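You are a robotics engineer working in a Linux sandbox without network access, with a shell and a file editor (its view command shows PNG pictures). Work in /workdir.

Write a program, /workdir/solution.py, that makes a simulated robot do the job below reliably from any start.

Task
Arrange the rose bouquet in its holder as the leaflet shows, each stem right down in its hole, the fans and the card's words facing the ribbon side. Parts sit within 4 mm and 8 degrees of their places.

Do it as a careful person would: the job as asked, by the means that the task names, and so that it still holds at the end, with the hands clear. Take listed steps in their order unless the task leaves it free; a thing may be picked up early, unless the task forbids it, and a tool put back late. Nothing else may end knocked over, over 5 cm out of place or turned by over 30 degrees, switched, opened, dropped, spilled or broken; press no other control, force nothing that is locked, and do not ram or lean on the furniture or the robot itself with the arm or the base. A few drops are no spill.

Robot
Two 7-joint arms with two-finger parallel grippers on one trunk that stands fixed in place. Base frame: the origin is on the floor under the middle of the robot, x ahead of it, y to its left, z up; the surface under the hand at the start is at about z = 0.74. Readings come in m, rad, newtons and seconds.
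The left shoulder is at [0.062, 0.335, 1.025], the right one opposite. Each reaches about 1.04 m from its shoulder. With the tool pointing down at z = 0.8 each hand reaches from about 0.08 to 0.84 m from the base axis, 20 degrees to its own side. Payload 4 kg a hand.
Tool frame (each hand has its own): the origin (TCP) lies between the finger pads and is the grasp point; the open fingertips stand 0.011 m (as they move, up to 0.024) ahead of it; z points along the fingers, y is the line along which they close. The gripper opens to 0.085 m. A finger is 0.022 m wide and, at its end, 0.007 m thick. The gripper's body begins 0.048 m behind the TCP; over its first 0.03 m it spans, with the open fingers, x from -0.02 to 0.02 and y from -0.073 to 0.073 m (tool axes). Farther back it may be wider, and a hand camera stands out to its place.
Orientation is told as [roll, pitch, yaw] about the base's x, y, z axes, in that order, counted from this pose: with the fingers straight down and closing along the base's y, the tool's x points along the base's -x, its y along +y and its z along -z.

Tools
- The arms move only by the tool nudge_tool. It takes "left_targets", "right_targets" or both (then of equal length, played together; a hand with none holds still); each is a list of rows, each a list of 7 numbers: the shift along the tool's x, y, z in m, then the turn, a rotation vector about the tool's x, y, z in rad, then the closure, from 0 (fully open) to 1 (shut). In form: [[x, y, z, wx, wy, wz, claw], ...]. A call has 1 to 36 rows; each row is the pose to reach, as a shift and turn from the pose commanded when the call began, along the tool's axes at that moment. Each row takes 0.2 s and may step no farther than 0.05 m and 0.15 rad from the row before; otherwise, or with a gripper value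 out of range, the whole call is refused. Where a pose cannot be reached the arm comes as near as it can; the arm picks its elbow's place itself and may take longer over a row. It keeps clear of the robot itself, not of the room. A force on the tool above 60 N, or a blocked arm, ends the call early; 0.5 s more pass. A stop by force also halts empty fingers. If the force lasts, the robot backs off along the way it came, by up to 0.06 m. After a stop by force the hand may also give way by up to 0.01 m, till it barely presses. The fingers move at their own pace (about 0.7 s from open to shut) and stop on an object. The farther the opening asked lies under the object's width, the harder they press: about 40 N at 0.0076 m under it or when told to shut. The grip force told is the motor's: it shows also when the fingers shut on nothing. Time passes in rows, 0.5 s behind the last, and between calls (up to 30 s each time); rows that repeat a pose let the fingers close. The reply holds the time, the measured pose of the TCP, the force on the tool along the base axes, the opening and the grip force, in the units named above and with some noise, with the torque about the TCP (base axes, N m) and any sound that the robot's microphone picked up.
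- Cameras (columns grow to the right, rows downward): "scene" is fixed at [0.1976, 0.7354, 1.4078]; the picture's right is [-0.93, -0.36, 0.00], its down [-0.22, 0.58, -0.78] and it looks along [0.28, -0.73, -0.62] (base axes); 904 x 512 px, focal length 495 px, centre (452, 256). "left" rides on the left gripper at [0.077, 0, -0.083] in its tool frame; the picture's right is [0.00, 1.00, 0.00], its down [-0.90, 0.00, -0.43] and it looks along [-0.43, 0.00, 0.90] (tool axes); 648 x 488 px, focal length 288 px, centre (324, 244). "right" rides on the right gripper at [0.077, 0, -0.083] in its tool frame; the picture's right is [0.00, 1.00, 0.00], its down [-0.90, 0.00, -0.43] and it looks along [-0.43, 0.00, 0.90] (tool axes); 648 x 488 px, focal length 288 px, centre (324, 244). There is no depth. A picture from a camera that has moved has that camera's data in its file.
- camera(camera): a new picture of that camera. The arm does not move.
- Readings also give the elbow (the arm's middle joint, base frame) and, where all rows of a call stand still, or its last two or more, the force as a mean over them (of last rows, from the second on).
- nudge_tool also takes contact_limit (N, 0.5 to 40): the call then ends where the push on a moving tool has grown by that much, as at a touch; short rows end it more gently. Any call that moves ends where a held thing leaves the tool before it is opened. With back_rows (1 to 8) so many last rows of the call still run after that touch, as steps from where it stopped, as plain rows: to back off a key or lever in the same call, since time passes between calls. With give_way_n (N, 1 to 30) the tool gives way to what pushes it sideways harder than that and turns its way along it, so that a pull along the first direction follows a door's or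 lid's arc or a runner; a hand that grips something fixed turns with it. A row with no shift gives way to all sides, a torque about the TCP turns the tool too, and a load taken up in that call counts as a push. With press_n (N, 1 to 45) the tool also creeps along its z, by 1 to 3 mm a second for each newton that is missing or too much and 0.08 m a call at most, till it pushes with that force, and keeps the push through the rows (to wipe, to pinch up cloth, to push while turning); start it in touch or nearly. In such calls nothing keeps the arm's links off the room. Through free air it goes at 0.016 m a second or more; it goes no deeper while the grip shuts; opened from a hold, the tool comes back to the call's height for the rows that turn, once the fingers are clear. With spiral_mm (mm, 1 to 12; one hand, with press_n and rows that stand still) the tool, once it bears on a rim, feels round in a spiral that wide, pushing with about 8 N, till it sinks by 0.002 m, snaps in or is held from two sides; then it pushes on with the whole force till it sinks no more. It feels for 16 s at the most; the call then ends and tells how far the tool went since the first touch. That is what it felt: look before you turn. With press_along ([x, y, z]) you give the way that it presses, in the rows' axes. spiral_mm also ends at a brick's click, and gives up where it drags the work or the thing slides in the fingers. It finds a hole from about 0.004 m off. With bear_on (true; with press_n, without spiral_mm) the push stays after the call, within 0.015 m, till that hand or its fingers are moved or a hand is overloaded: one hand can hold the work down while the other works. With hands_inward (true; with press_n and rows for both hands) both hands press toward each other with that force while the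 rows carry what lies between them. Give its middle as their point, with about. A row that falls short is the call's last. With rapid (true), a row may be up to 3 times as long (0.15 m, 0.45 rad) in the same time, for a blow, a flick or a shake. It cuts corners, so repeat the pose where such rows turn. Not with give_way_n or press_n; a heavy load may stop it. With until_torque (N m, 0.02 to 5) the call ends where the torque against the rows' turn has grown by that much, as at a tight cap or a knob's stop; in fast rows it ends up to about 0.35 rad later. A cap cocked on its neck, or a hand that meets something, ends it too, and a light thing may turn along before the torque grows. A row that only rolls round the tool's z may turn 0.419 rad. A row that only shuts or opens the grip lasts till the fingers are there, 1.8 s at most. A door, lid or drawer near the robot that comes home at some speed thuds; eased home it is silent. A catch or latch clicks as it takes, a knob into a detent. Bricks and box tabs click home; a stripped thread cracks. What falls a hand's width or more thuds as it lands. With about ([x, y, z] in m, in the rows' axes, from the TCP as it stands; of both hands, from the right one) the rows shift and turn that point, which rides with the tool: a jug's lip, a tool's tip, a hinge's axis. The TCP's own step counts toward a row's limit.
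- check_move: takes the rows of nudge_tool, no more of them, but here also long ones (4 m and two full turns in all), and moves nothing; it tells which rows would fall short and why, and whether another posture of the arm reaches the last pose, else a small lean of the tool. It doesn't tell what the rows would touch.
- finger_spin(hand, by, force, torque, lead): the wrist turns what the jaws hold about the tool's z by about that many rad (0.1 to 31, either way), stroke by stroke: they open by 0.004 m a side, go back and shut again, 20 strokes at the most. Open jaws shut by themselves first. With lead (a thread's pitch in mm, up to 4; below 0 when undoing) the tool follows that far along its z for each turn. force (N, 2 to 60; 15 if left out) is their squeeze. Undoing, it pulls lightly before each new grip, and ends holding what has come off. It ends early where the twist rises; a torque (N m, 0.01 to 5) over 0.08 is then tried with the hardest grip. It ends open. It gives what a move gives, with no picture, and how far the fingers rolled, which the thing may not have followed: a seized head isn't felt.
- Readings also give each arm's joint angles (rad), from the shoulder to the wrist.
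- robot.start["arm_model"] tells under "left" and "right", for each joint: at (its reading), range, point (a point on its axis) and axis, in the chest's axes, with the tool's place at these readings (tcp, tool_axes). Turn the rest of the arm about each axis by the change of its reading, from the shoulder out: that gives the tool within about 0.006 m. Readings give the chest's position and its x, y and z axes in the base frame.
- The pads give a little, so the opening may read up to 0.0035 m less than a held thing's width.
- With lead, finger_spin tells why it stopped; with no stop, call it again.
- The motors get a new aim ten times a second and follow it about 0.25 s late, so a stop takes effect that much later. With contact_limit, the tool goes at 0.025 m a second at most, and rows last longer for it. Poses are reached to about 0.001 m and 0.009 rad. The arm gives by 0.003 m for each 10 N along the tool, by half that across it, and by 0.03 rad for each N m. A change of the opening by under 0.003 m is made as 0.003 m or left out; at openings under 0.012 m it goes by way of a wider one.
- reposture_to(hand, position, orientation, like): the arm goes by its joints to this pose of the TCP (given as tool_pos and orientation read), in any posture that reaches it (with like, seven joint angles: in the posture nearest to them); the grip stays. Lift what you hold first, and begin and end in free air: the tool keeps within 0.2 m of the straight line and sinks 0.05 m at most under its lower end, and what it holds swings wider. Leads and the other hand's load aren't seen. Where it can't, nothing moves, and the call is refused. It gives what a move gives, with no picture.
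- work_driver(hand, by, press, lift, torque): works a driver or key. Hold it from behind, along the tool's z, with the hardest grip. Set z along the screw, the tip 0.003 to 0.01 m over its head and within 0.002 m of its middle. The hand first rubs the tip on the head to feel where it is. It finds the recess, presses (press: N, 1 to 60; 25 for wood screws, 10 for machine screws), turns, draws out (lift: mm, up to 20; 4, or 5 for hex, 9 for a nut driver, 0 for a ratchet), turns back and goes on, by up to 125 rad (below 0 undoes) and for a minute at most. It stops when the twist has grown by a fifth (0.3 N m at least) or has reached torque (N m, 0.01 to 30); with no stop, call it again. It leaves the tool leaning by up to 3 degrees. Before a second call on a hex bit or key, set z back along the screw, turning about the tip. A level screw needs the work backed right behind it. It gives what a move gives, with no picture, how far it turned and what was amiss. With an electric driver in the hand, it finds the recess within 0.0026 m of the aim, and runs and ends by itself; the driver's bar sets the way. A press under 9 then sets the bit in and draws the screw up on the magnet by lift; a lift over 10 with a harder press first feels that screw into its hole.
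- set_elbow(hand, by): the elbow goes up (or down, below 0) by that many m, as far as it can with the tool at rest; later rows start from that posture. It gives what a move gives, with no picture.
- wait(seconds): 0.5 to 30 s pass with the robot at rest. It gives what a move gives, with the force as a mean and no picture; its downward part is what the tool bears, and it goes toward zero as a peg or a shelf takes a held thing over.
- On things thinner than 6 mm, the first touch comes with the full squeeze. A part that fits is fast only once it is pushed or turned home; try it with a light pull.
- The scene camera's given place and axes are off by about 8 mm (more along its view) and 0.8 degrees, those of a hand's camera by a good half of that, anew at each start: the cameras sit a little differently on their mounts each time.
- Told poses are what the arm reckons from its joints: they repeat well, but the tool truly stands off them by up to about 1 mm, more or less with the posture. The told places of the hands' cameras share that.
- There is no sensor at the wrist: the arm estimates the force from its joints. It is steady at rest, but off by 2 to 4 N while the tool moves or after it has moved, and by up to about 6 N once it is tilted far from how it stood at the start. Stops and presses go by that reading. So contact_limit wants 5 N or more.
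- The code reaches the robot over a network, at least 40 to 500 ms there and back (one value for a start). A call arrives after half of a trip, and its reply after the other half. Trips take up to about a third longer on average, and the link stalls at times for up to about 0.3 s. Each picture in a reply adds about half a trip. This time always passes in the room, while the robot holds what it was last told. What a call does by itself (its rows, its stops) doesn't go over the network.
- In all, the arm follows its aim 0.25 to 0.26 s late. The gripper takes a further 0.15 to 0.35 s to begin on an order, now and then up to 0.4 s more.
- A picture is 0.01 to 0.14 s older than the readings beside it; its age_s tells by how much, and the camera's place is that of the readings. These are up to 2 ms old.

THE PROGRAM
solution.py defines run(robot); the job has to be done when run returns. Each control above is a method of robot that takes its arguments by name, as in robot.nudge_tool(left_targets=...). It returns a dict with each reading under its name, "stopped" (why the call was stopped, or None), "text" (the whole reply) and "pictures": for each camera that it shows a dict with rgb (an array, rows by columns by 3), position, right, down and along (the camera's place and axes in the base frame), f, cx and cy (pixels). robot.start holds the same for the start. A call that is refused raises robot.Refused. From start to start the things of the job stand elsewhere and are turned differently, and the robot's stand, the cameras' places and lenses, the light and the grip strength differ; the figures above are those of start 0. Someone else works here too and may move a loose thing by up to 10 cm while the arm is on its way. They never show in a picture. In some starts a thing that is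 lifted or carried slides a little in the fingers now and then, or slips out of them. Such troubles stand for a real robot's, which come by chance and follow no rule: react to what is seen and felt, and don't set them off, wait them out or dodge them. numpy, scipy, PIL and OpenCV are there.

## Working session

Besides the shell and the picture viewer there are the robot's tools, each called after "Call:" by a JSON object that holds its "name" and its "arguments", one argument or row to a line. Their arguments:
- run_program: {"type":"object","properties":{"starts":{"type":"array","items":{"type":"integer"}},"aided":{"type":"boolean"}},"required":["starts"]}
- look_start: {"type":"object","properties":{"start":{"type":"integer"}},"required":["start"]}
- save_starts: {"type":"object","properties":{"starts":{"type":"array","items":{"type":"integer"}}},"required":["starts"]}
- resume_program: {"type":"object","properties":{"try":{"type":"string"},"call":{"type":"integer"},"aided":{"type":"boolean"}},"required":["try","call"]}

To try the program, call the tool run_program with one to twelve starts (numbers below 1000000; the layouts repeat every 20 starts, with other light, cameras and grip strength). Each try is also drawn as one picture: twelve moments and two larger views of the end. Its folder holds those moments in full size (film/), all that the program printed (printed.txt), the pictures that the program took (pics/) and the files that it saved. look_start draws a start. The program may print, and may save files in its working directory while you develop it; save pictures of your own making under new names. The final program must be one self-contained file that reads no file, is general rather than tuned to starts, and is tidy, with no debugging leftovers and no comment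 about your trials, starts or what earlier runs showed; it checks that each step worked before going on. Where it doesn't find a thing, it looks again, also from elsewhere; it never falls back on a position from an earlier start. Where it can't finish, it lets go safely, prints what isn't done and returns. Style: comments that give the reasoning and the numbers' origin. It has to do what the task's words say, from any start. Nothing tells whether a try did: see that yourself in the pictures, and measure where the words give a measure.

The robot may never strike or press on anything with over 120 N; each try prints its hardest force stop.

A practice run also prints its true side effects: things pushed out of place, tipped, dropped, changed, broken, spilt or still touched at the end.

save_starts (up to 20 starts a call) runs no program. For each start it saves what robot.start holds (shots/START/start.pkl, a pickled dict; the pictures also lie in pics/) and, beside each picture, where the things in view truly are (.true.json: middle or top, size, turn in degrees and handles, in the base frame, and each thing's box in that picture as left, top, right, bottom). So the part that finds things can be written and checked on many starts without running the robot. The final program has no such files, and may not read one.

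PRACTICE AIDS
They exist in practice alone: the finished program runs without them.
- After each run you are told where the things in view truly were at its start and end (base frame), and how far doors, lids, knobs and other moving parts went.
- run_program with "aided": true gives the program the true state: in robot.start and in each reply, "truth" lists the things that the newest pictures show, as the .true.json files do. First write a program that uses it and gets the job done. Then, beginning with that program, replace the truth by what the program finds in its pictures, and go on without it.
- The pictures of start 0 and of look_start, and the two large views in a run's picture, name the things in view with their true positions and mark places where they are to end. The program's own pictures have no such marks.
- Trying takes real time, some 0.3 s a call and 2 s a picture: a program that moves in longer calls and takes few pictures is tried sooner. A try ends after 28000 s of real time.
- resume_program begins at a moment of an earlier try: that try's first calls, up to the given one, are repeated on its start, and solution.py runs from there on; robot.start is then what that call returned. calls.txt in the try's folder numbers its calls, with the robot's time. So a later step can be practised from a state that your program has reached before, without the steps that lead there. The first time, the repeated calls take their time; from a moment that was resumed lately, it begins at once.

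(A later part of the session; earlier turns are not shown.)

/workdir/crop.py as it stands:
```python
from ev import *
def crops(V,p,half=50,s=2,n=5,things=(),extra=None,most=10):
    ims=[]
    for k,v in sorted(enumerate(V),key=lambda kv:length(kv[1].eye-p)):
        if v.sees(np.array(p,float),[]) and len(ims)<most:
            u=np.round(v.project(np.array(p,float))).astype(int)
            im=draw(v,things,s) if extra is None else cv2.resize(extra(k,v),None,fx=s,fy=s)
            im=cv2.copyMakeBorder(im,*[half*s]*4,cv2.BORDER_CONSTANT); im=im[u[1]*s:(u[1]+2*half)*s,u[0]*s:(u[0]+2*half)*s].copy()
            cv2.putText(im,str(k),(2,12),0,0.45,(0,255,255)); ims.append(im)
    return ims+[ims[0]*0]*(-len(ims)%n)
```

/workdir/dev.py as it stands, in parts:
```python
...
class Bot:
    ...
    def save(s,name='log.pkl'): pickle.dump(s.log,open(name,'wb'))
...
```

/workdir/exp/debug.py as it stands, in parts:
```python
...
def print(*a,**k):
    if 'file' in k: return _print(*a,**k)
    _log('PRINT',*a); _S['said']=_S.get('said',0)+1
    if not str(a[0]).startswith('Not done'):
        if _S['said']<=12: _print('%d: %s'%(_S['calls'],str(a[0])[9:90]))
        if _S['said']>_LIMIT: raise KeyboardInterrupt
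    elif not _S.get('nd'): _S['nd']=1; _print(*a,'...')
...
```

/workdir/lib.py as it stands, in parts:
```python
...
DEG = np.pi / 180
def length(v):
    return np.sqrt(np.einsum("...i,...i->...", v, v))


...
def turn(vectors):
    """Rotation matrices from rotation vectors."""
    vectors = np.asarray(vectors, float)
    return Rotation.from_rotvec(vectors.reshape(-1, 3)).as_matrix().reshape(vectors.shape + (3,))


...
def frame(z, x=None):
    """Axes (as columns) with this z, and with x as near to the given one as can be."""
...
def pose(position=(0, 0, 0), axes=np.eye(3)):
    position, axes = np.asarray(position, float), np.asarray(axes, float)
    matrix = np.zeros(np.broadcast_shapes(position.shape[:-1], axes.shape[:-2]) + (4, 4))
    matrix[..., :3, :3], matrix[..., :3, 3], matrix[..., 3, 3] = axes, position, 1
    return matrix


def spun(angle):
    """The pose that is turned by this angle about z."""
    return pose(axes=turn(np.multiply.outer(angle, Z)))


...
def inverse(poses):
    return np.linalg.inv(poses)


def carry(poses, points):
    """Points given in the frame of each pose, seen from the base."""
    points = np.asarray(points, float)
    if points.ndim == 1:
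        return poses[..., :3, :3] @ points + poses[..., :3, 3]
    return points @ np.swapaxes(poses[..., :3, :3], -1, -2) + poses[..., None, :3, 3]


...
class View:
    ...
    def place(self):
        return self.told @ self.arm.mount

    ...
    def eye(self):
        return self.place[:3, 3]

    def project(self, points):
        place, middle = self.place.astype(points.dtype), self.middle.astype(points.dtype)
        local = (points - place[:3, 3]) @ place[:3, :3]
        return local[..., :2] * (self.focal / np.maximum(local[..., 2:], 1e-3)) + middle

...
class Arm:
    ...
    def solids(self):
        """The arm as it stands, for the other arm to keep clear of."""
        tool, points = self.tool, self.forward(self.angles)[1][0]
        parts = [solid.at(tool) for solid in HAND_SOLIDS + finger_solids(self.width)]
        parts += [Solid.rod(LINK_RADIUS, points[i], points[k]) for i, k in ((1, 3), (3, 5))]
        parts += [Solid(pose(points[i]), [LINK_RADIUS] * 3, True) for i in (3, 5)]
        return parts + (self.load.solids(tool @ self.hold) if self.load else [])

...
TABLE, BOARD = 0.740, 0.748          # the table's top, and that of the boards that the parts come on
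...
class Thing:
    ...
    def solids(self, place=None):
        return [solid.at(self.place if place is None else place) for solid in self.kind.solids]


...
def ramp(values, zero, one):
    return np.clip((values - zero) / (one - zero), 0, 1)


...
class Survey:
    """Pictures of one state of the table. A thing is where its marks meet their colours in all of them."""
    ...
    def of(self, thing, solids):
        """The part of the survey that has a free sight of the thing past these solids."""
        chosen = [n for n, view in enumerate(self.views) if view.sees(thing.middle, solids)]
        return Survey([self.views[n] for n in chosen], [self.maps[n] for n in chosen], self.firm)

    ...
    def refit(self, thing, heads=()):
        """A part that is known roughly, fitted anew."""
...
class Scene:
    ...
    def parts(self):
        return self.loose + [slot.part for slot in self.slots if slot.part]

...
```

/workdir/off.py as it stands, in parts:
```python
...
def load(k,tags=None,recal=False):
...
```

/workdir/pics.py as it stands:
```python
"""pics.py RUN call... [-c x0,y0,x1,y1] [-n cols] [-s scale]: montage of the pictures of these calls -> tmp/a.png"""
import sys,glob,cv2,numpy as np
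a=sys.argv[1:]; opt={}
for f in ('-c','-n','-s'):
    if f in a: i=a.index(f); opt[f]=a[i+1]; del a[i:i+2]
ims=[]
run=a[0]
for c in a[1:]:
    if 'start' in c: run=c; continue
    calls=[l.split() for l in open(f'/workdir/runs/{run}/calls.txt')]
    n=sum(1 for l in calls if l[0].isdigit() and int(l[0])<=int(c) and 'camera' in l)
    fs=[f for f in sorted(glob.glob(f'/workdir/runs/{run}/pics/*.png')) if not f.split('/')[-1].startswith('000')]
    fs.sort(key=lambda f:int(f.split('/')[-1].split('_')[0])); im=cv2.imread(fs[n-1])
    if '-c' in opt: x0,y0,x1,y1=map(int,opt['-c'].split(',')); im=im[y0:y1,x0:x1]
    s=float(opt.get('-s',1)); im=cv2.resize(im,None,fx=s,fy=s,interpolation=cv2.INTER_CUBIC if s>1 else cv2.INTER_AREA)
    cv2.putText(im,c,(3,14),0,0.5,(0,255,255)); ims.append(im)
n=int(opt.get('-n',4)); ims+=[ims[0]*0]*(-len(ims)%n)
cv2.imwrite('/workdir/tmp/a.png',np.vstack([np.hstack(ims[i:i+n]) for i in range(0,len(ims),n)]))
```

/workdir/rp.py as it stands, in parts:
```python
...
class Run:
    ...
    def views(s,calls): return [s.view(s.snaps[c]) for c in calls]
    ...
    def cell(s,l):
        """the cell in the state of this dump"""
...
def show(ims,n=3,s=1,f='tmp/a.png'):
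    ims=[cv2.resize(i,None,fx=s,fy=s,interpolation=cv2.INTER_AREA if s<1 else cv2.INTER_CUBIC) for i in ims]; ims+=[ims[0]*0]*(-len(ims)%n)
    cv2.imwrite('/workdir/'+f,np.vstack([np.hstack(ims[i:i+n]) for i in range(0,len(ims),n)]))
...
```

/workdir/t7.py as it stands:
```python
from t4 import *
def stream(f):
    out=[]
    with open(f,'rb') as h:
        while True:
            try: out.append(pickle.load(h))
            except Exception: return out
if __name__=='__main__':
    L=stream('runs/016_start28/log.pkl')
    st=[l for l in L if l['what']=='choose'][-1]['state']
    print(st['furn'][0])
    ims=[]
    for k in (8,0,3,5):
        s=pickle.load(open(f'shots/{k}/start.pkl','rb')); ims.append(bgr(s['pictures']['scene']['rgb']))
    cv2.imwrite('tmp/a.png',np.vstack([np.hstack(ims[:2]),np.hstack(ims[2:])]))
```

```bash
cd /workdir && cat > tmp/cs.py <<'E'
# cs.py RUN call... : slot checks replayed
import sys; sys.path.insert(0,'/workdir')
from crop import *
r=Run(sys.argv[1]); ims=[]
for call in sys.argv[2:]:
    l=r.get('holder',int(call)); c=r.cell(l); V=r.of(l); sc=c.scene; s=Survey(V)
    out=[]
    for slot in sc.slots:
        if slot.part and slot.part.kind not in STRIPS:
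            own=s.of(slot.part,sc.solids(slot.part))
            out.append(f'{slot.part.kind.name[:3]}:{len(own.views)}:{own.refit(slot.part).score if own.views else 9:.2f}')
    print(call,[v.call for v in V],out)
    ims+=crops(V,sc.holder.middle+0.06*Z,half=170,s=2,n=3,things=[p for p in sc.parts() if p.kind in ROSES])[:3]
show(ims,3,0.8)
E
python3 tmp/cs.py 026_start134 1924 1996 2082
```

```text
1924 [1918, 1921, 1924] ['pin:1:0.66', 'whi:2:0.86', 'pin:2:-0.87', 'red:2:0.85', 'whi:3:0.90', 'whi:2:-0.86', 'red:2:-0.85', 'red:2:0.87', 'red:1:-0.72', 'euc:2:0.18', 'euc:1:-0.66', 'fan:2:0.61']
1996 [1987, 1993, 1996] ['pin:2:0.80', 'whi:3:0.89', 'pin:2:0.86', 'red:2:0.86', 'whi:3:0.90', 'whi:2:-0.87', 'red:1:-0.72', 'red:2:0.85', 'red:0:9.00', 'euc:0:9.00', 'euc:0:9.00', 'fan:1:0.49']
2082 [2073, 2079, 2082] ['pin:1:0.65', 'whi:3:0.88', 'pin:2:0.86', 'red:1:0.77', 'whi:2:0.86', 'whi:3:0.87', 'red:1:-0.72', 'red:2:0.87', 'red:0:9.00', 'euc:1:-0.06', 'euc:0:9.00', 'fan:2:0.75']
```

View /workdir/tmp/a.png

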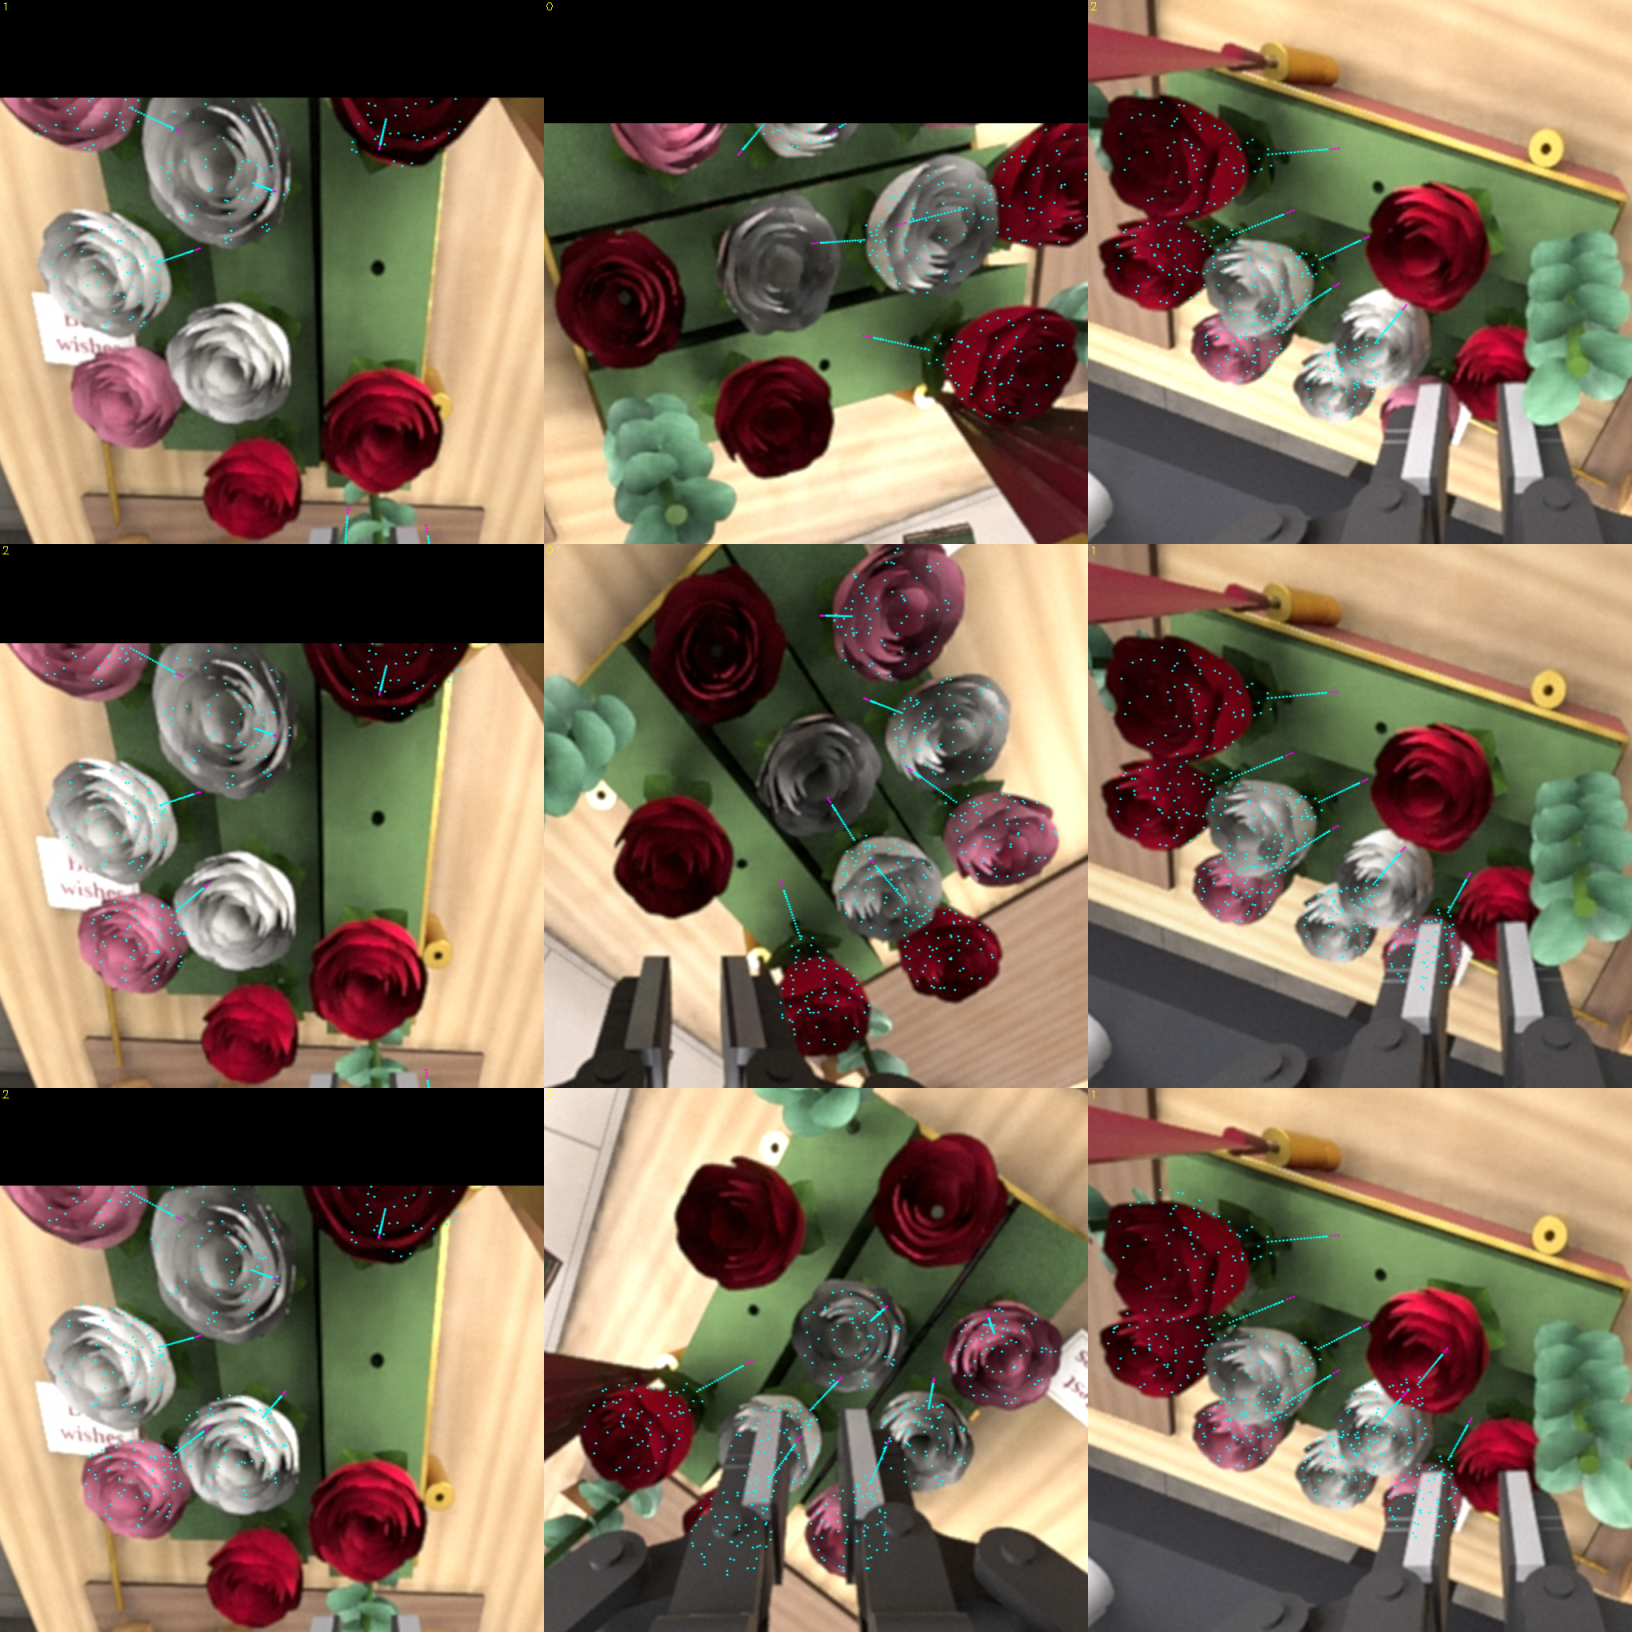

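```bash
cd /workdir && ls shots/0 shots/0/pics; python3 - <<'E'
import json,glob,numpy as np
for k in range(0,20):
    seen={}
    for f in glob.glob(f'/workdir/shots/{k}/**/*.true.json',recursive=True):
        d=json.load(open(f)); d=d if isinstance(d,list) else next(v for v in d.values() if isinstance(v,list))
        for t in d:
            if 'board' in t['name'] or 'fan' in t['name']: seen[t['name'],tuple(t.get('centre',t.get('middle')))]=t
    if seen and k<8: print(k,[(t['name'][:14],c,t.get('size'),t.get('yaw')) for (n,c),t in seen.items()])
E
cat > tmp/bt.py <<'E'
import sys; sys.path.insert(0,'/workdir')
from crop import *
import glob
for n in sorted(glob.glob('runs/02[3-6]_start*'))[-14:]:
    L=stream(n+'/log.pkl'); got={}
    for l in L:
        if l['what']=='snap':
            for t in l['truth']:
                if 'board' in t['name']: got.setdefault(t['name'],t)
    st=next(l for l in L if l['what']=='choose')['state']; rack=st['furn'][2][1]
    out=[]
    for nm,t in got.items():
        P=pose([*t['centre'][:2],TABLE])@spun(t['yaw']*DEG)
        if 'trimm' in nm: out.append(('rack',t['size'],(carry(inverse(rack),P[:3,3])*1e3).round(1)[:2]))
        else: out.append(('left',t['size'],[(carry(inverse(P),s[:3,3])*1e3).round()[:2] for s in st['stands']]))
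    print(n[-8:],out)
E
python3 tmp/bt.py; python3 pics.py 026_start135 1867 1879 1885 -n 3 -s 0.8
```

```text
shots/0:
pics
start.pkl

shots/0/pics:
000_left.json
000_left.png
000_left.true.json
000_right.json
000_right.png
000_right.true.json
000_scene.json
000_scene.png
000_scene.true.json
start121 []
start123 []
start124 []
start125 []
start126 []
start127 []
start128 []
start129 []
start130 []
start131 []
start132 []
start133 []
start134 []
start135 []
```

```bash
cd /workdir && python3 - <<'E'
import json,glob
for k in (0,1,2):
  for f in glob.glob(f'/workdir/shots/{k}/pics/*.true.json'):
    d=json.load(open(f)); d=d if isinstance(d,list) else next(v for v in d.values() if isinstance(v,list))
    print(k,f[-20:],len(d),set(t['name'] for t in d))
E
cat > tmp/bt.py <<'E'
import sys; sys.path.insert(0,'/workdir')
from crop import *
r=Run('026_start134')
print({t['name']:(t['centre'],t['size'],t['yaw']) for l in r.snaps.values() for t in l['truth'] if 'rose' not in t['name']})
print([c for c in r.snaps if 0<c<80]); r=Run('026_start135'); print([c for c in r.snaps if 1819<c<1890])
E
python3 tmp/bt.py
```

```text
0 /000_scene.true.json 16 {'low foam strip', 'card pick', 'short rose', 'eucalyptus sprig', 'tall foam strip', 'bouquet holder', 'medium foam strip'}
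0 /000_right.true.json 16 {'low foam strip', 'card pick', 'short rose', 'eucalyptus sprig', 'tall foam strip', 'bouquet holder', 'medium foam strip'}
0 s/000_left.true.json 16 {'low foam strip', 'card pick', 'short rose', 'eucalyptus sprig', 'tall foam strip', 'bouquet holder', 'medium foam strip'}
1 /000_scene.true.json 16 {'low foam strip', 'card pick', 'short rose', 'eucalyptus sprig', 'tall foam strip', 'bouquet holder', 'medium foam strip'}
1 /000_right.true.json 16 {'low foam strip', 'card pick', 'short rose', 'eucalyptus sprig', 'tall foam strip', 'bouquet holder', 'medium foam strip'}
1 s/000_left.true.json 16 {'low foam strip', 'card pick', 'short rose', 'eucalyptus sprig', 'tall foam strip', 'bouquet holder', 'medium foam strip'}
2 /000_scene.true.json 16 {'low foam strip', 'card pick', 'short rose', 'eucalyptus sprig', 'tall foam strip', 'bouquet holder', 'medium foam strip'}
2 /000_right.true.json 16 {'low foam strip', 'card pick', 'short rose', 'eucalyptus sprig', 'tall foam strip', 'bouquet holder', 'medium foam strip'}
2 s/000_left.true.json 16 {'low foam strip', 'card pick', 'short rose', 'eucalyptus sprig', 'tall foam strip', 'bouquet holder', 'medium foam strip'}
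{'bouquet holder': ([0.483, -0.02, 0.775], [0.217, 0.166, 0.07], -91.0), 'low foam strip': ([0.426, -0.019, 0.768], [0.208, 0.044, 0.044], 89.0), 'medium foam strip': ([0.474, -0.018, 0.778], [0.208, 0.044, 0.064], -91.0), 'tall foam strip': ([0.519, -0.014, 0.819], [0.208, 0.044, 0.084], -89.0), 'eucalyptus sprig': ([0.387, -0.201, 0.771], [0.038, 0.036, 0.158], 21.0), 'card pick': ([0.346, -0.103, 0.747], [0.056, 0.005, 0.16], -4.0), 'pleated fan': ([0.56, 0.042, 0.872], [0.124, 0.011, 0.195], -90.0)}
[13, 22, 25, 28, 31, 34, 37, 40, 43, 49, 52, 55, 58, 61, 64, 67, 70, 73, 76, 79]
[1822, 1825, 1828, 1831, 1834, 1837, 1840, 1843, 1849, 1852, 1855, 1861, 1864, 1867, 1870, 1873, 1876, 1879, 1882, 1888]
```

```bash
cd /workdir && cat > tmp/tri2.py <<'E'
import sys; sys.path.insert(0,'/workdir')
from crop import *
r=Run('026_start130'); c=r.cell(r.get('choose',2092)); V=r.views([2083,2086,2089,2092,2129]); t=c.scene.loose[0]
tip=np.array([0.5205,-0.2884,0.8056]); col=np.array([0.499,-0.2517,0.7918])
# photo-consistent plane: rectify each view onto the fan's plane
best=None
def rect(P,v,s=4000):
    xs,zs=np.meshgrid(np.arange(-0.08,0.08,1/s),np.arange(0.21,-0.01,-1/s)); pts=carry(P,np.stack([xs,0*xs,zs],-1).reshape(-1,3)).astype(np.float32)
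    return cv2.remap(v.rgb[...,::-1],v.project(pts).reshape(*xs.shape,2).astype(np.float32),None,cv2.INTER_LINEAR)
from scipy.optimize import minimize
P0=pose(tip,frame(col-tip,t.place[:3,0]))
def cost(p):
    P=P0@pose(0.02*Z,turn(p*0.01))@pose(-0.02*Z)
    m=[]
    for v in V[:4]:
        im=rect(P,v,1000).astype(float)+4; m.append(cv2.GaussianBlur(ramp(np.log(im[...,2]/im[...,1]),0.25,0.45),(0,0),1))
    return np.var(m,0).sum()
p=minimize(cost,np.zeros(3),method='Nelder-Mead',options=dict(initial_simplex=np.vstack([np.zeros(3),3*np.eye(3)]))).x; print(p)
P=P0@pose(0.02*Z,turn(p*0.01))@pose(-0.02*Z); np.save('tmp/P130.npy',P)
ims=[]
for v in V[:4]:
    im=rect(P,v)
    for z in np.arange(0,0.2,0.01): cv2.line(im,(0,int((0.21-z)*4000)),(12 if round(z*100)%5 else 640,int((0.21-z)*4000)),(255,255,0),1)
    for x in np.arange(-0.06,0.061,0.02): cv2.line(im,(int((x+0.08)*4000),0),(int((x+0.08)*4000),880),(255,255,0),1)
    ims.append(im)
show(ims,4,0.75)
E
python3 tmp/tri2.py
```

```text
[-20.7475 404.5471   0.1406]
```

View /workdir/tmp/a.png

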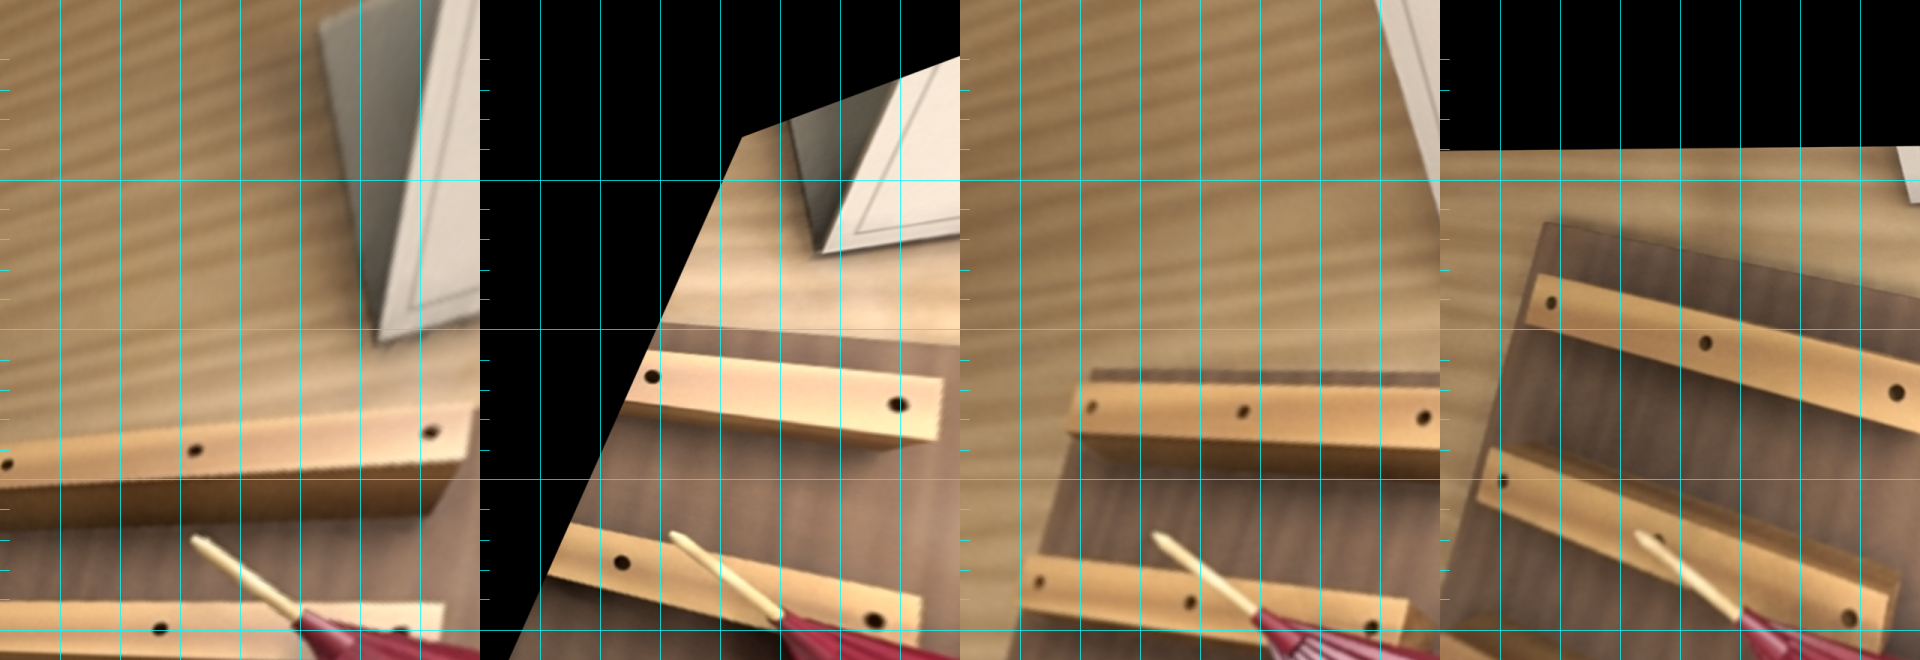

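```bash
cd /workdir && sed -i 's/return np.var(m,0).sum()/return np.var(m,0).sum()\/(np.mean(m)+1e-3)+1e3*(np.abs(p).max()>15)/' tmp/tri2.py && python3 tmp/tri2.py
```

```text
[ 0.9966 14.8856 -1.1862]
```

View /workdir/tmp/a.png

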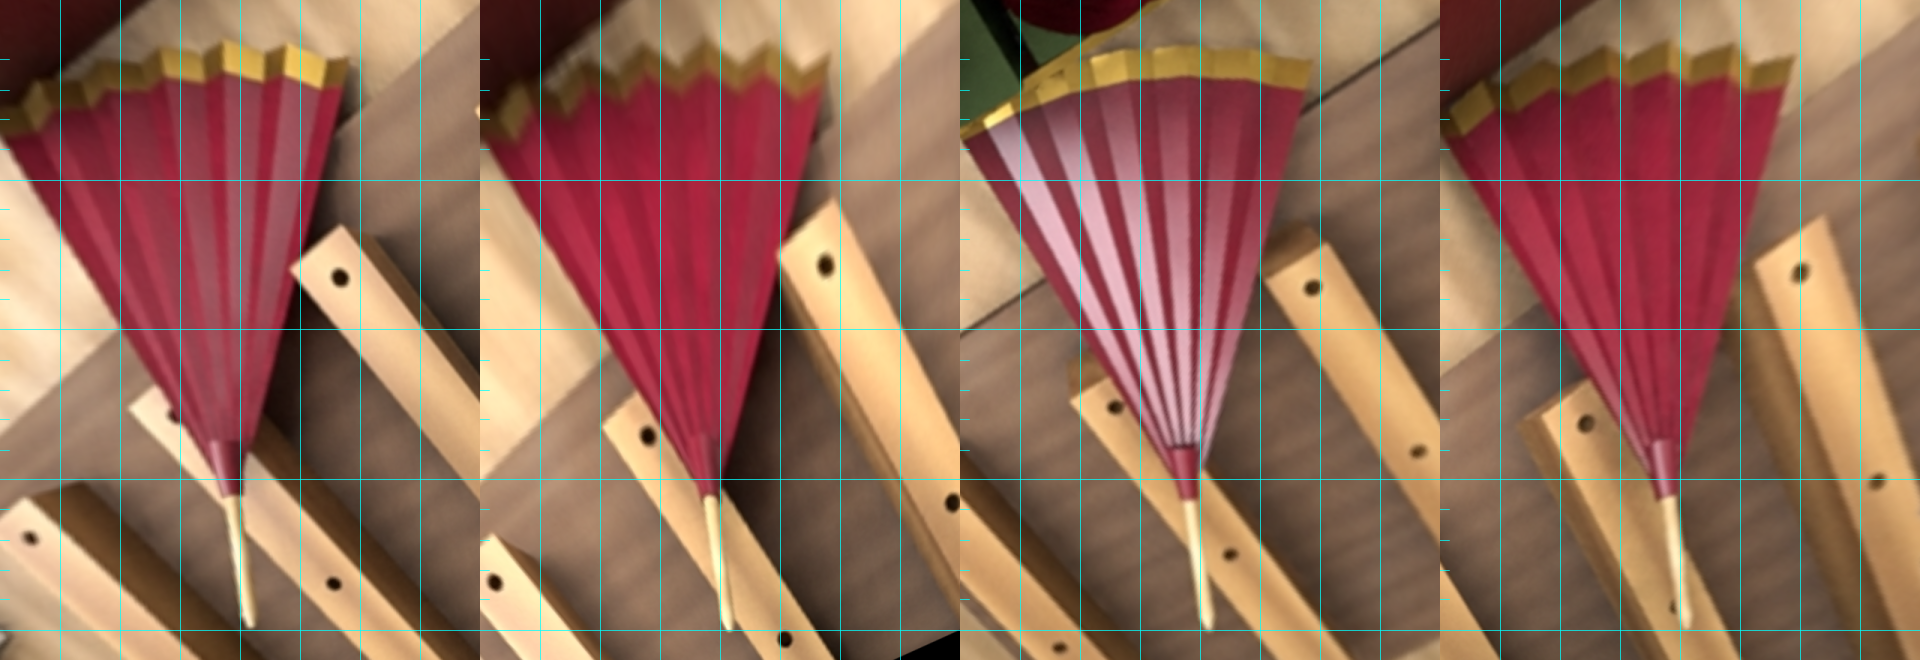

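```bash
cd /workdir && cat > tmp/brd.py <<'E'
import sys; sys.path.insert(0,'/workdir')
from crop import *
def rect(P,v,h=0.22,s=1500):
    xs,ys=np.meshgrid(np.arange(-h,h,1/s),np.arange(h,-h,-1/s)); pts=carry(P,np.stack([xs,ys,0*xs+0.008],-1).reshape(-1,3)).astype(np.float32)
    return cv2.remap(v.rgb[...,::-1],v.project(pts).reshape(*xs.shape,2).astype(np.float32),None,cv2.INTER_LINEAR)
ims=[]
for n,call in (('026_start130',2080),('026_start133',1510),('026_start132',1450)):
    r=Run(n); l=r.get('stock',call-10); c=r.cell(l); V=r.of(l); sc=c.scene
    a,b=[s.place[:3,3] for s in sc.stands[:2]]
    if a[1]>b[1]: a,b=b,a
    print(n,len(V),a,b,length(a-b))
    P=pose([*((a+b)/2)[:2],TABLE],frame(Z,np.cross(b-a,Z)))@pose([-0.12,0,0])
    for Q,side in ((sc.rack.place,'right'),(P,'left')):
        im=np.median([rect(Q,v) for v in V if v.arm.side==side],0).astype(np.uint8)
        for k in np.arange(-0.2,0.21,0.05):
            u=int((k+0.22)*1500); cv2.line(im,(u,0),(u,660),(255,255,0),1); cv2.line(im,(0,u),(660,u),(255,255,0),1)
        ims.append(im)
show(ims[::2]+ims[1::2],3,1)
E
python3 tmp/brd.py
```

```text
026_start130 20 [0.5842 0.2188 0.7586] [0.5534 0.3279 0.7585] 0.11329501895620807
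026_start133 20 [0.5869 0.2518 0.7588] [0.5666 0.361  0.7585] 0.11103460425027452
026_start132 20 [0.6456 0.3461 0.7587] [0.6081 0.4487 0.7586] 0.10925694781046502
```

View /workdir/tmp/a.png

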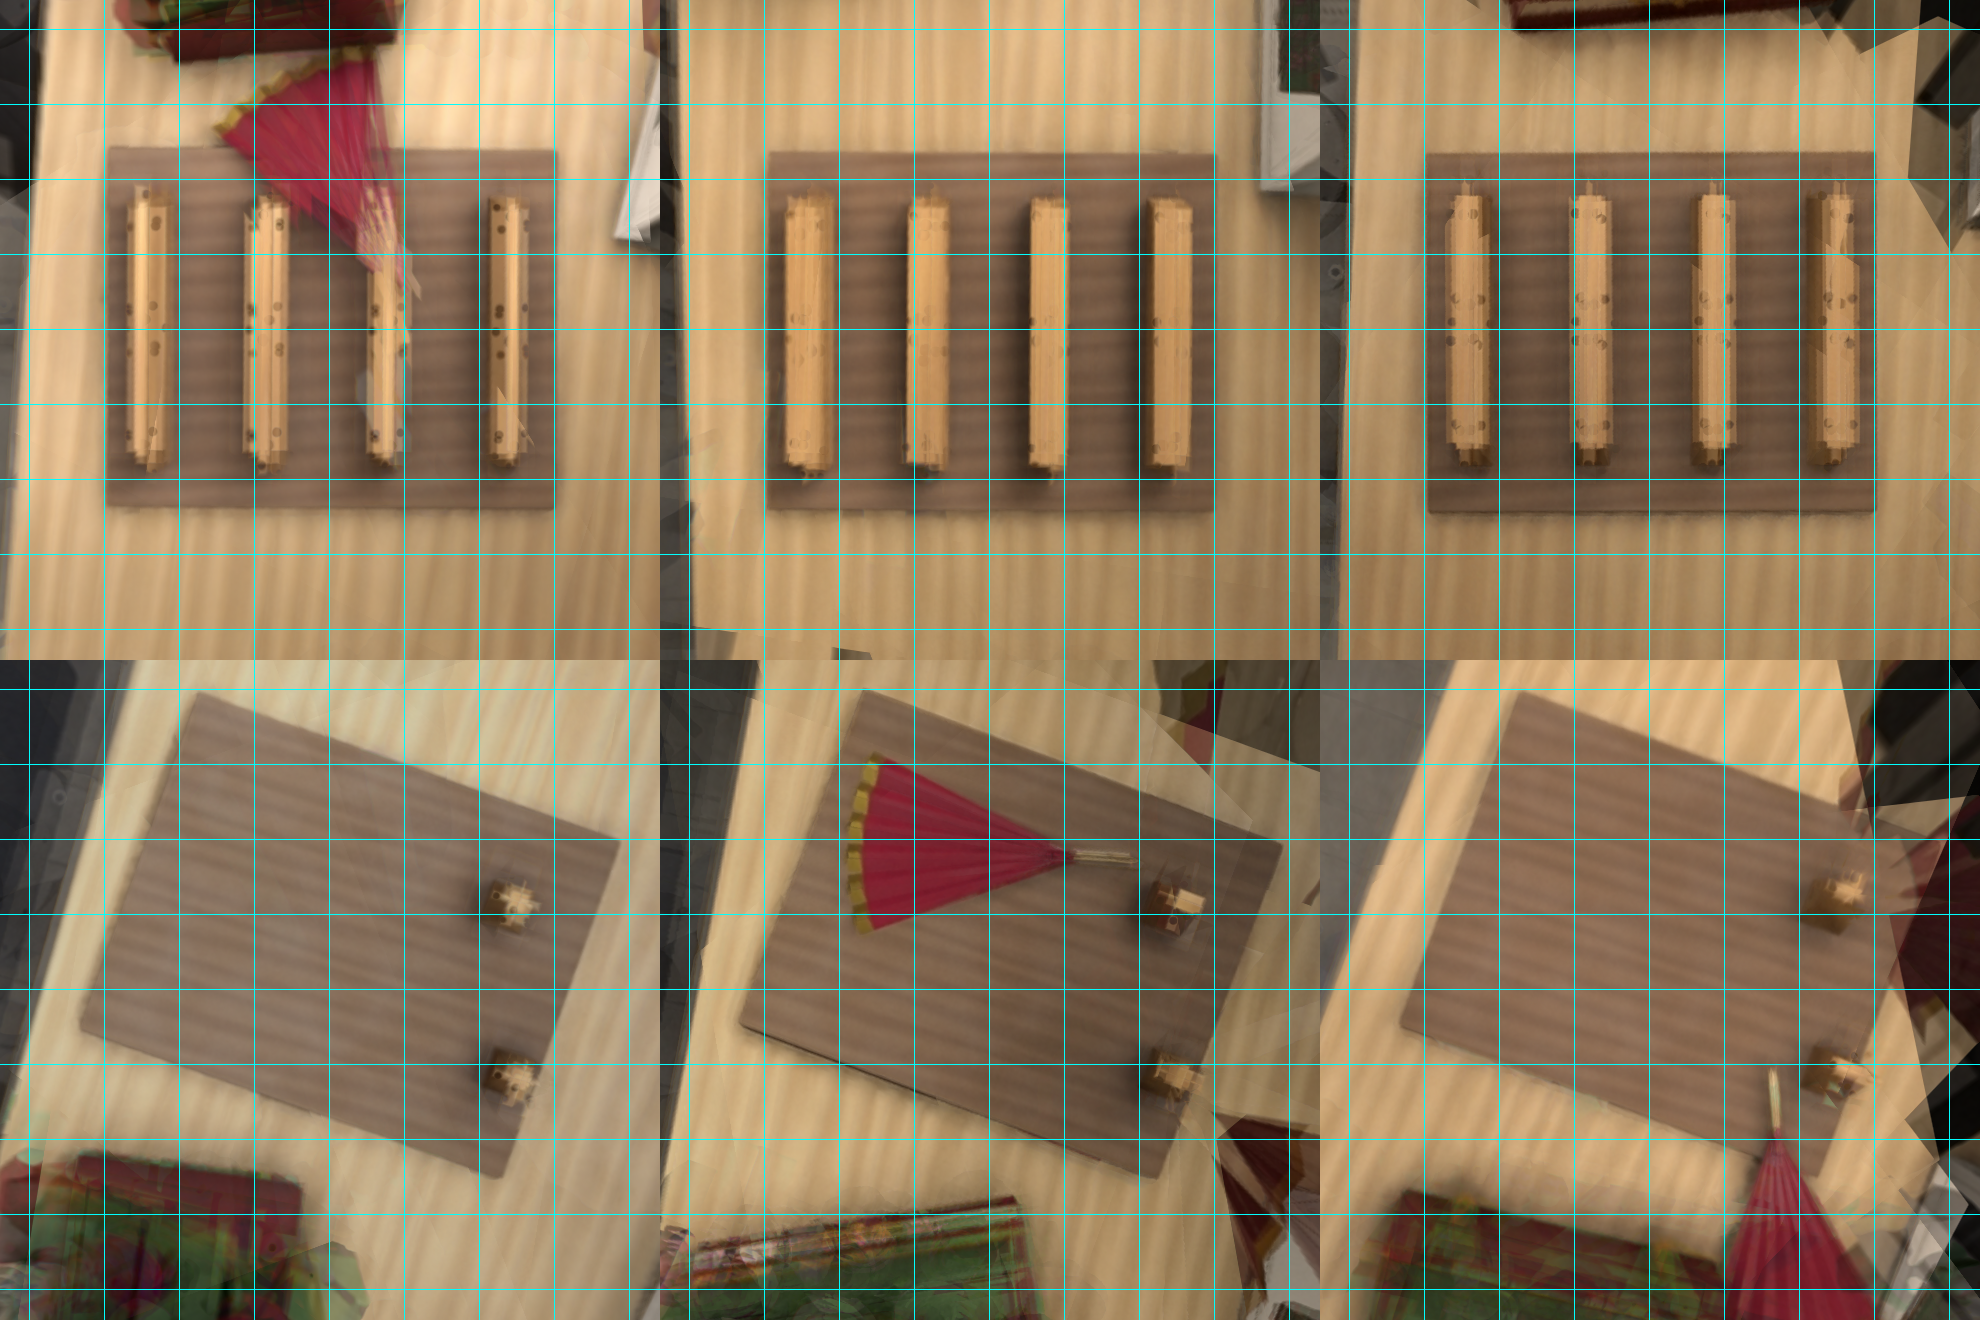

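```bash
cd /workdir && grep -h -c "follow" runs/02*/trace.txt | paste -sd+ | bc; grep "moved True" runs/0[12]*/trace.txt | sed 's/   */ /g' | cut -c6-150; grep -h "no longer where" runs/0[12]*/printed.txt | sed 's/^[0-9]*: //' | sort | uniq -c
```

```text
021_start104/trace.txt: 658 1230.6 < follow rack moved True 0.63 pics [648, 651, 654, 658] [0.2s]
021_start104/trace.txt: 731 1375.6 < follow rack moved True 0.74 pics [721, 724, 727, 731] [0.2s]
021_start105/trace.txt: 351 619.6 < follow rack moved True 0.57 pics [341, 344, 347, 351] [0.2s]
021_start105/trace.txt: 547 951.3 < follow rack moved True 0.85 pics [489, 492, 495, 498, 501, 504, 507, 510, 513, 516, 519, 522, 525, 528, 531, 
022_start106/trace.txt: 230 422.0 < follow holder moved True 0.70 pics [224, 227, 230] [0.4s]
022_start106/trace.txt:1030 1956.8 < follow rack moved True 0.62 pics [1020, 1023, 1026, 1030] [0.2s]
022_start106/trace.txt:1050 1988.0 < follow rack moved True 0.66 pics [1041, 1044, 1047, 1050] [0.2s]
023_start114/trace.txt:1407 2270.3 < follow holder moved True 0.34 pics [1400, 1403, 1407] [0.4s]
024_start117/trace.txt:1401 2356.5 < follow holder moved True 0.35 pics [1395, 1398, 1401] [0.4s]
026_start130/trace.txt:1035 1794.8 < follow rack moved True 0.31 pics [1035] [0.1s]
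026_start130/trace.txt:1044 1808.2 < follow rack moved True 0.52 pics [1038, 1041, 1044] [0.2s]
026_start130/trace.txt:1053 1819.1 < follow rack moved True 0.50 pics [1047, 1050, 1053] [0.1s]
026_start130/trace.txt:1099 1892.4 < follow rack moved True 0.75 pics [1093, 1096, 1099] [0.2s]
026_start131/trace.txt:2199 3424.7 < follow rack moved True 0.28 pics [2199] [0.1s]
026_start131/trace.txt:2211 3436.8 < follow rack moved True 0.71 pics [2205, 2208, 2211] [0.1s]
026_start131/trace.txt:2223 3452.5 < follow rack moved True 0.28 pics [2223] [0.1s]
026_start131/trace.txt:2235 3464.4 < follow rack moved True 0.70 pics [2229, 2232, 2235] [0.1s]
026_start134/trace.txt:1230 2078.6 < follow rack moved True 0.28 pics [1230] [0.1s]
026_start134/trace.txt:1745 2781.3 < follow rack moved True 0.28 pics [1745] [0.1s]
026_start134/trace.txt:1818 2899.3 < follow rack moved True 0.34 pics [1818] [0.1s]
026_start134/trace.txt:1838 2929.2 < follow rack moved True 0.70 pics [1827, 1832, 1835, 1838] [0.2s]
026_start134/trace.txt:2398 3679.2 < follow holder moved True 0.44 pics [2332, 2335, 2338, 2341, 2344, 2347, 2350, 2353, 2356, 2362, 2365, 2371, 
      2 the eucalyptus sprig is no longer where it was seen
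      1 the low strip is no longer where it was seen
      1 the medium strip is no longer where it was seen
      4 the rack is no longer where it was seen
      1 the red rose is no longer where it was seen
      1 the tall strip is no longer where it was seen
      7 the white rose is no longer where it was seenbash: bc: command not found
```

```bash
cd /workdir && rm -rf tmp/src_ctx11 && cp -r src tmp/src_ctx11 && cat ed.py && grep -n "in_rack\|\.rack\|stands\|RACK\|FAN_STAND" src/*.py | cut -c1-170; grep -n "in_rack\|\.rack\|stands\|RACK\|FAN_STAND" exp/debug.py rp.py t7.py ev.py t4.py | cut -c1-120
```

```text
def sub(f,a,b):
    f='/workdir/'+(f if '/' in f or f.endswith('.py') else 'src/'+[n for n in __import__('os').listdir('/workdir/src') if n[0]==f][0])
    s=open(f).read(); assert s.count(a)==1,(f,s.count(a),a); open(f,'w').write(s.replace(a,b))
def span(f,a,b,new):
    """replace from the start of a up to (not including) b; b=None: to the end"""
    f='/workdir/'+(f if '/' in f or f.endswith('.py') else 'src/'+[n for n in __import__('os').listdir('/workdir/src') if n[0]==f][0])
    s=open(f).read(); assert s.count(a)==1,(f,s.count(a),a); i=s.index(a); k=len(s) if b is None else s.index(b,i+1)
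    open(f,'w').write(s[:i]+new+s[k:])
src/a_base.py:98:    """A box, or a cylinder about its z, that stands for a part of a thing or of the robot."""
src/c_arm.py:220:        """The arm as it stands, for the other arm to keep clear of."""
src/d_things.py:277:RACK_HOLES = lattice(RAIL_X, [-0.078, 0, 0.078], BOARD - TABLE)
src/d_things.py:278:RACK = Kind("rack", [Solid.box((x - 0.012, x + 0.012), (-0.09, 0.09), (0, 0.030)) for x in RAIL_X]
src/d_things.py:284:# The block that a fan stands in at first, in that fan's frame.
src/d_things.py:285:FAN_STAND = Solid.box((-0.016, 0.016), (-0.016, 0.016), (-0.008, 0.029))
src/d_things.py:325:    in_rack: bool = False  # a hole of the rack, in the rack's frame, for a part that is in the way
src/d_things.py:328:FOAM_DEPTH, SOCKET_DEPTH, RACK_DEPTH = 0.036, 0.030, 0.022      # as felt with a stem
src/e_survey.py:215:        """The best fit of a thing that stands level, from a search over these spots and turns."""
src/e_survey.py:288:        rack = self.find_level(RACK, spots, np.arange(-24, 25, 4) * DEG, 3)
src/e_survey.py:293:        spots = np.vstack([view.on_level(dark_dots(view), BOARD + RACK_DEPTH) for view in self.views])
src/e_survey.py:294:        offsets = ((carry(inverse(rack), spots)[:, None] - RACK_HOLES) * [1, 1, 0]).reshape(-1, 3)
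src/e_survey.py:314:        """A fan that stands. Both its sides look alike; the one toward the robot is taken as its front."""
src/f_scene.py:17:        self.table = self.leaflet = self.rack = self.holder = None
src/f_scene.py:20:        self.stands = []
src/f_scene.py:39:        things = [self.table, self.leaflet, self.rack, self.holder] + self.parts()
src/f_scene.py:40:        return [SHOULDERS] + self.stands + [solid for thing in things if thing not in without for solid in thing.solids()]
src/f_scene.py:43:        return self.rack if slot.in_rack else self.holder
src/f_scene.py:66:            self.follow(survey, self.rack)
src/f_scene.py:71:        for kind, thing in zip((TABLE_TOP, LEAFLET, RACK, HOLDER), (table, leaflet, rack, holder)):
src/f_scene.py:74:        self.table, self.leaflet, self.rack, self.holder = table, leaflet, rack, holder
src/f_scene.py:85:        """Takes note that the holder or the rack stands here, with all that stands in it."""
src/f_scene.py:120:        rooms = clearance(carry(self.rack.place, RACK_HOLES)[:, None] + np.outer([0.03, 0.06, 0.1], Z), others)
src/f_scene.py:121:        return [Slot(0, f"{kind.name} in the rack", kind, hole + RACK_DEPTH * Z, RACK_DEPTH, in_rack=True) for hole in RACK_HOLES[rooms > 0.03]]
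src/f_scene.py:209:        holes = np.vstack([carry(self.rack.place, RACK_HOLES)] + [self.goal(slot)[:3, 3] for slot in self.open_holes()])
src/f_scene.py:226:                    self.stands.append(FAN_STAND.at(part.place))
src/h_plan.py:8:HOVER = 0.03          # a part begins its way down this far over what stands round its place
src/h_plan.py:141:        turns = np.arange(12) * np.pi / 6 if slot.in_rack else np.array(slot.kind.turns)
src/h_plan.py:156:        grips = grips or [grip for grip in slot.kind.grips if grip.final or slot.in_rack]
src/h_plan.py:177:                picks = self.picks(arm, part, [grip for grip in part.kind.grips if grip.final or slots[0].in_rack])
src/h_plan.py:251:        The rack is for what stands already, can't be laid down, or has been laid down to no avail. It is
src/i_hands.py:68:        The other hand's camera stands still while the wrist spins in quarter turns, so its own error
src/j_job.py:59:            target = carry(base.place, slot.mouth * (1 if slot.in_rack else [0.6, 0.5, 1]))
src/j_job.py:64:        if slot.in_rack:
src/j_job.py:80:        if length(self.scene.rack.middle - target) < 0.2:
src/j_job.py:81:            self.scene.follow(survey, self.scene.rack)
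src/j_job.py:123:            holes = [] if errand.slot.in_rack else self.planner.parking(arm.load)
exp/debug.py:10:    return dict(furn=[f(t) for t in (sc.table,sc.leaflet,sc.rack,sc.holder)],loose=[f(t) for t in sc.loo
rp.py:19:        sc.table,sc.leaflet,sc.rack,sc.holder=map(f,st['furn']); sc.loose=[f(t) for t in st['loose']]; sc.stand
ev.py:35:    pickle.dump([(t.kind.name,t.place,t.score,t.standing) for t in [sc.table,sc.leaflet,sc.rack,sc.holder]+sc.l
t4.py:2:KINDS={k.name:k for k in (RED,PINK,WHITE,EUCALYPTUS,CARD,FAN,LOW,MEDIUM,TALL,HOLDER,RACK,LEAFLET,TABLE_TOP)}
t4.py:6:    sc.table,sc.leaflet,sc.rack,sc.holder=F[:4]; sc.loose=F[4:]
t4.py:7:    sc.stands=[FAN_STAND.at(t.place) for t in sc.loose if t.kind is FAN]
```

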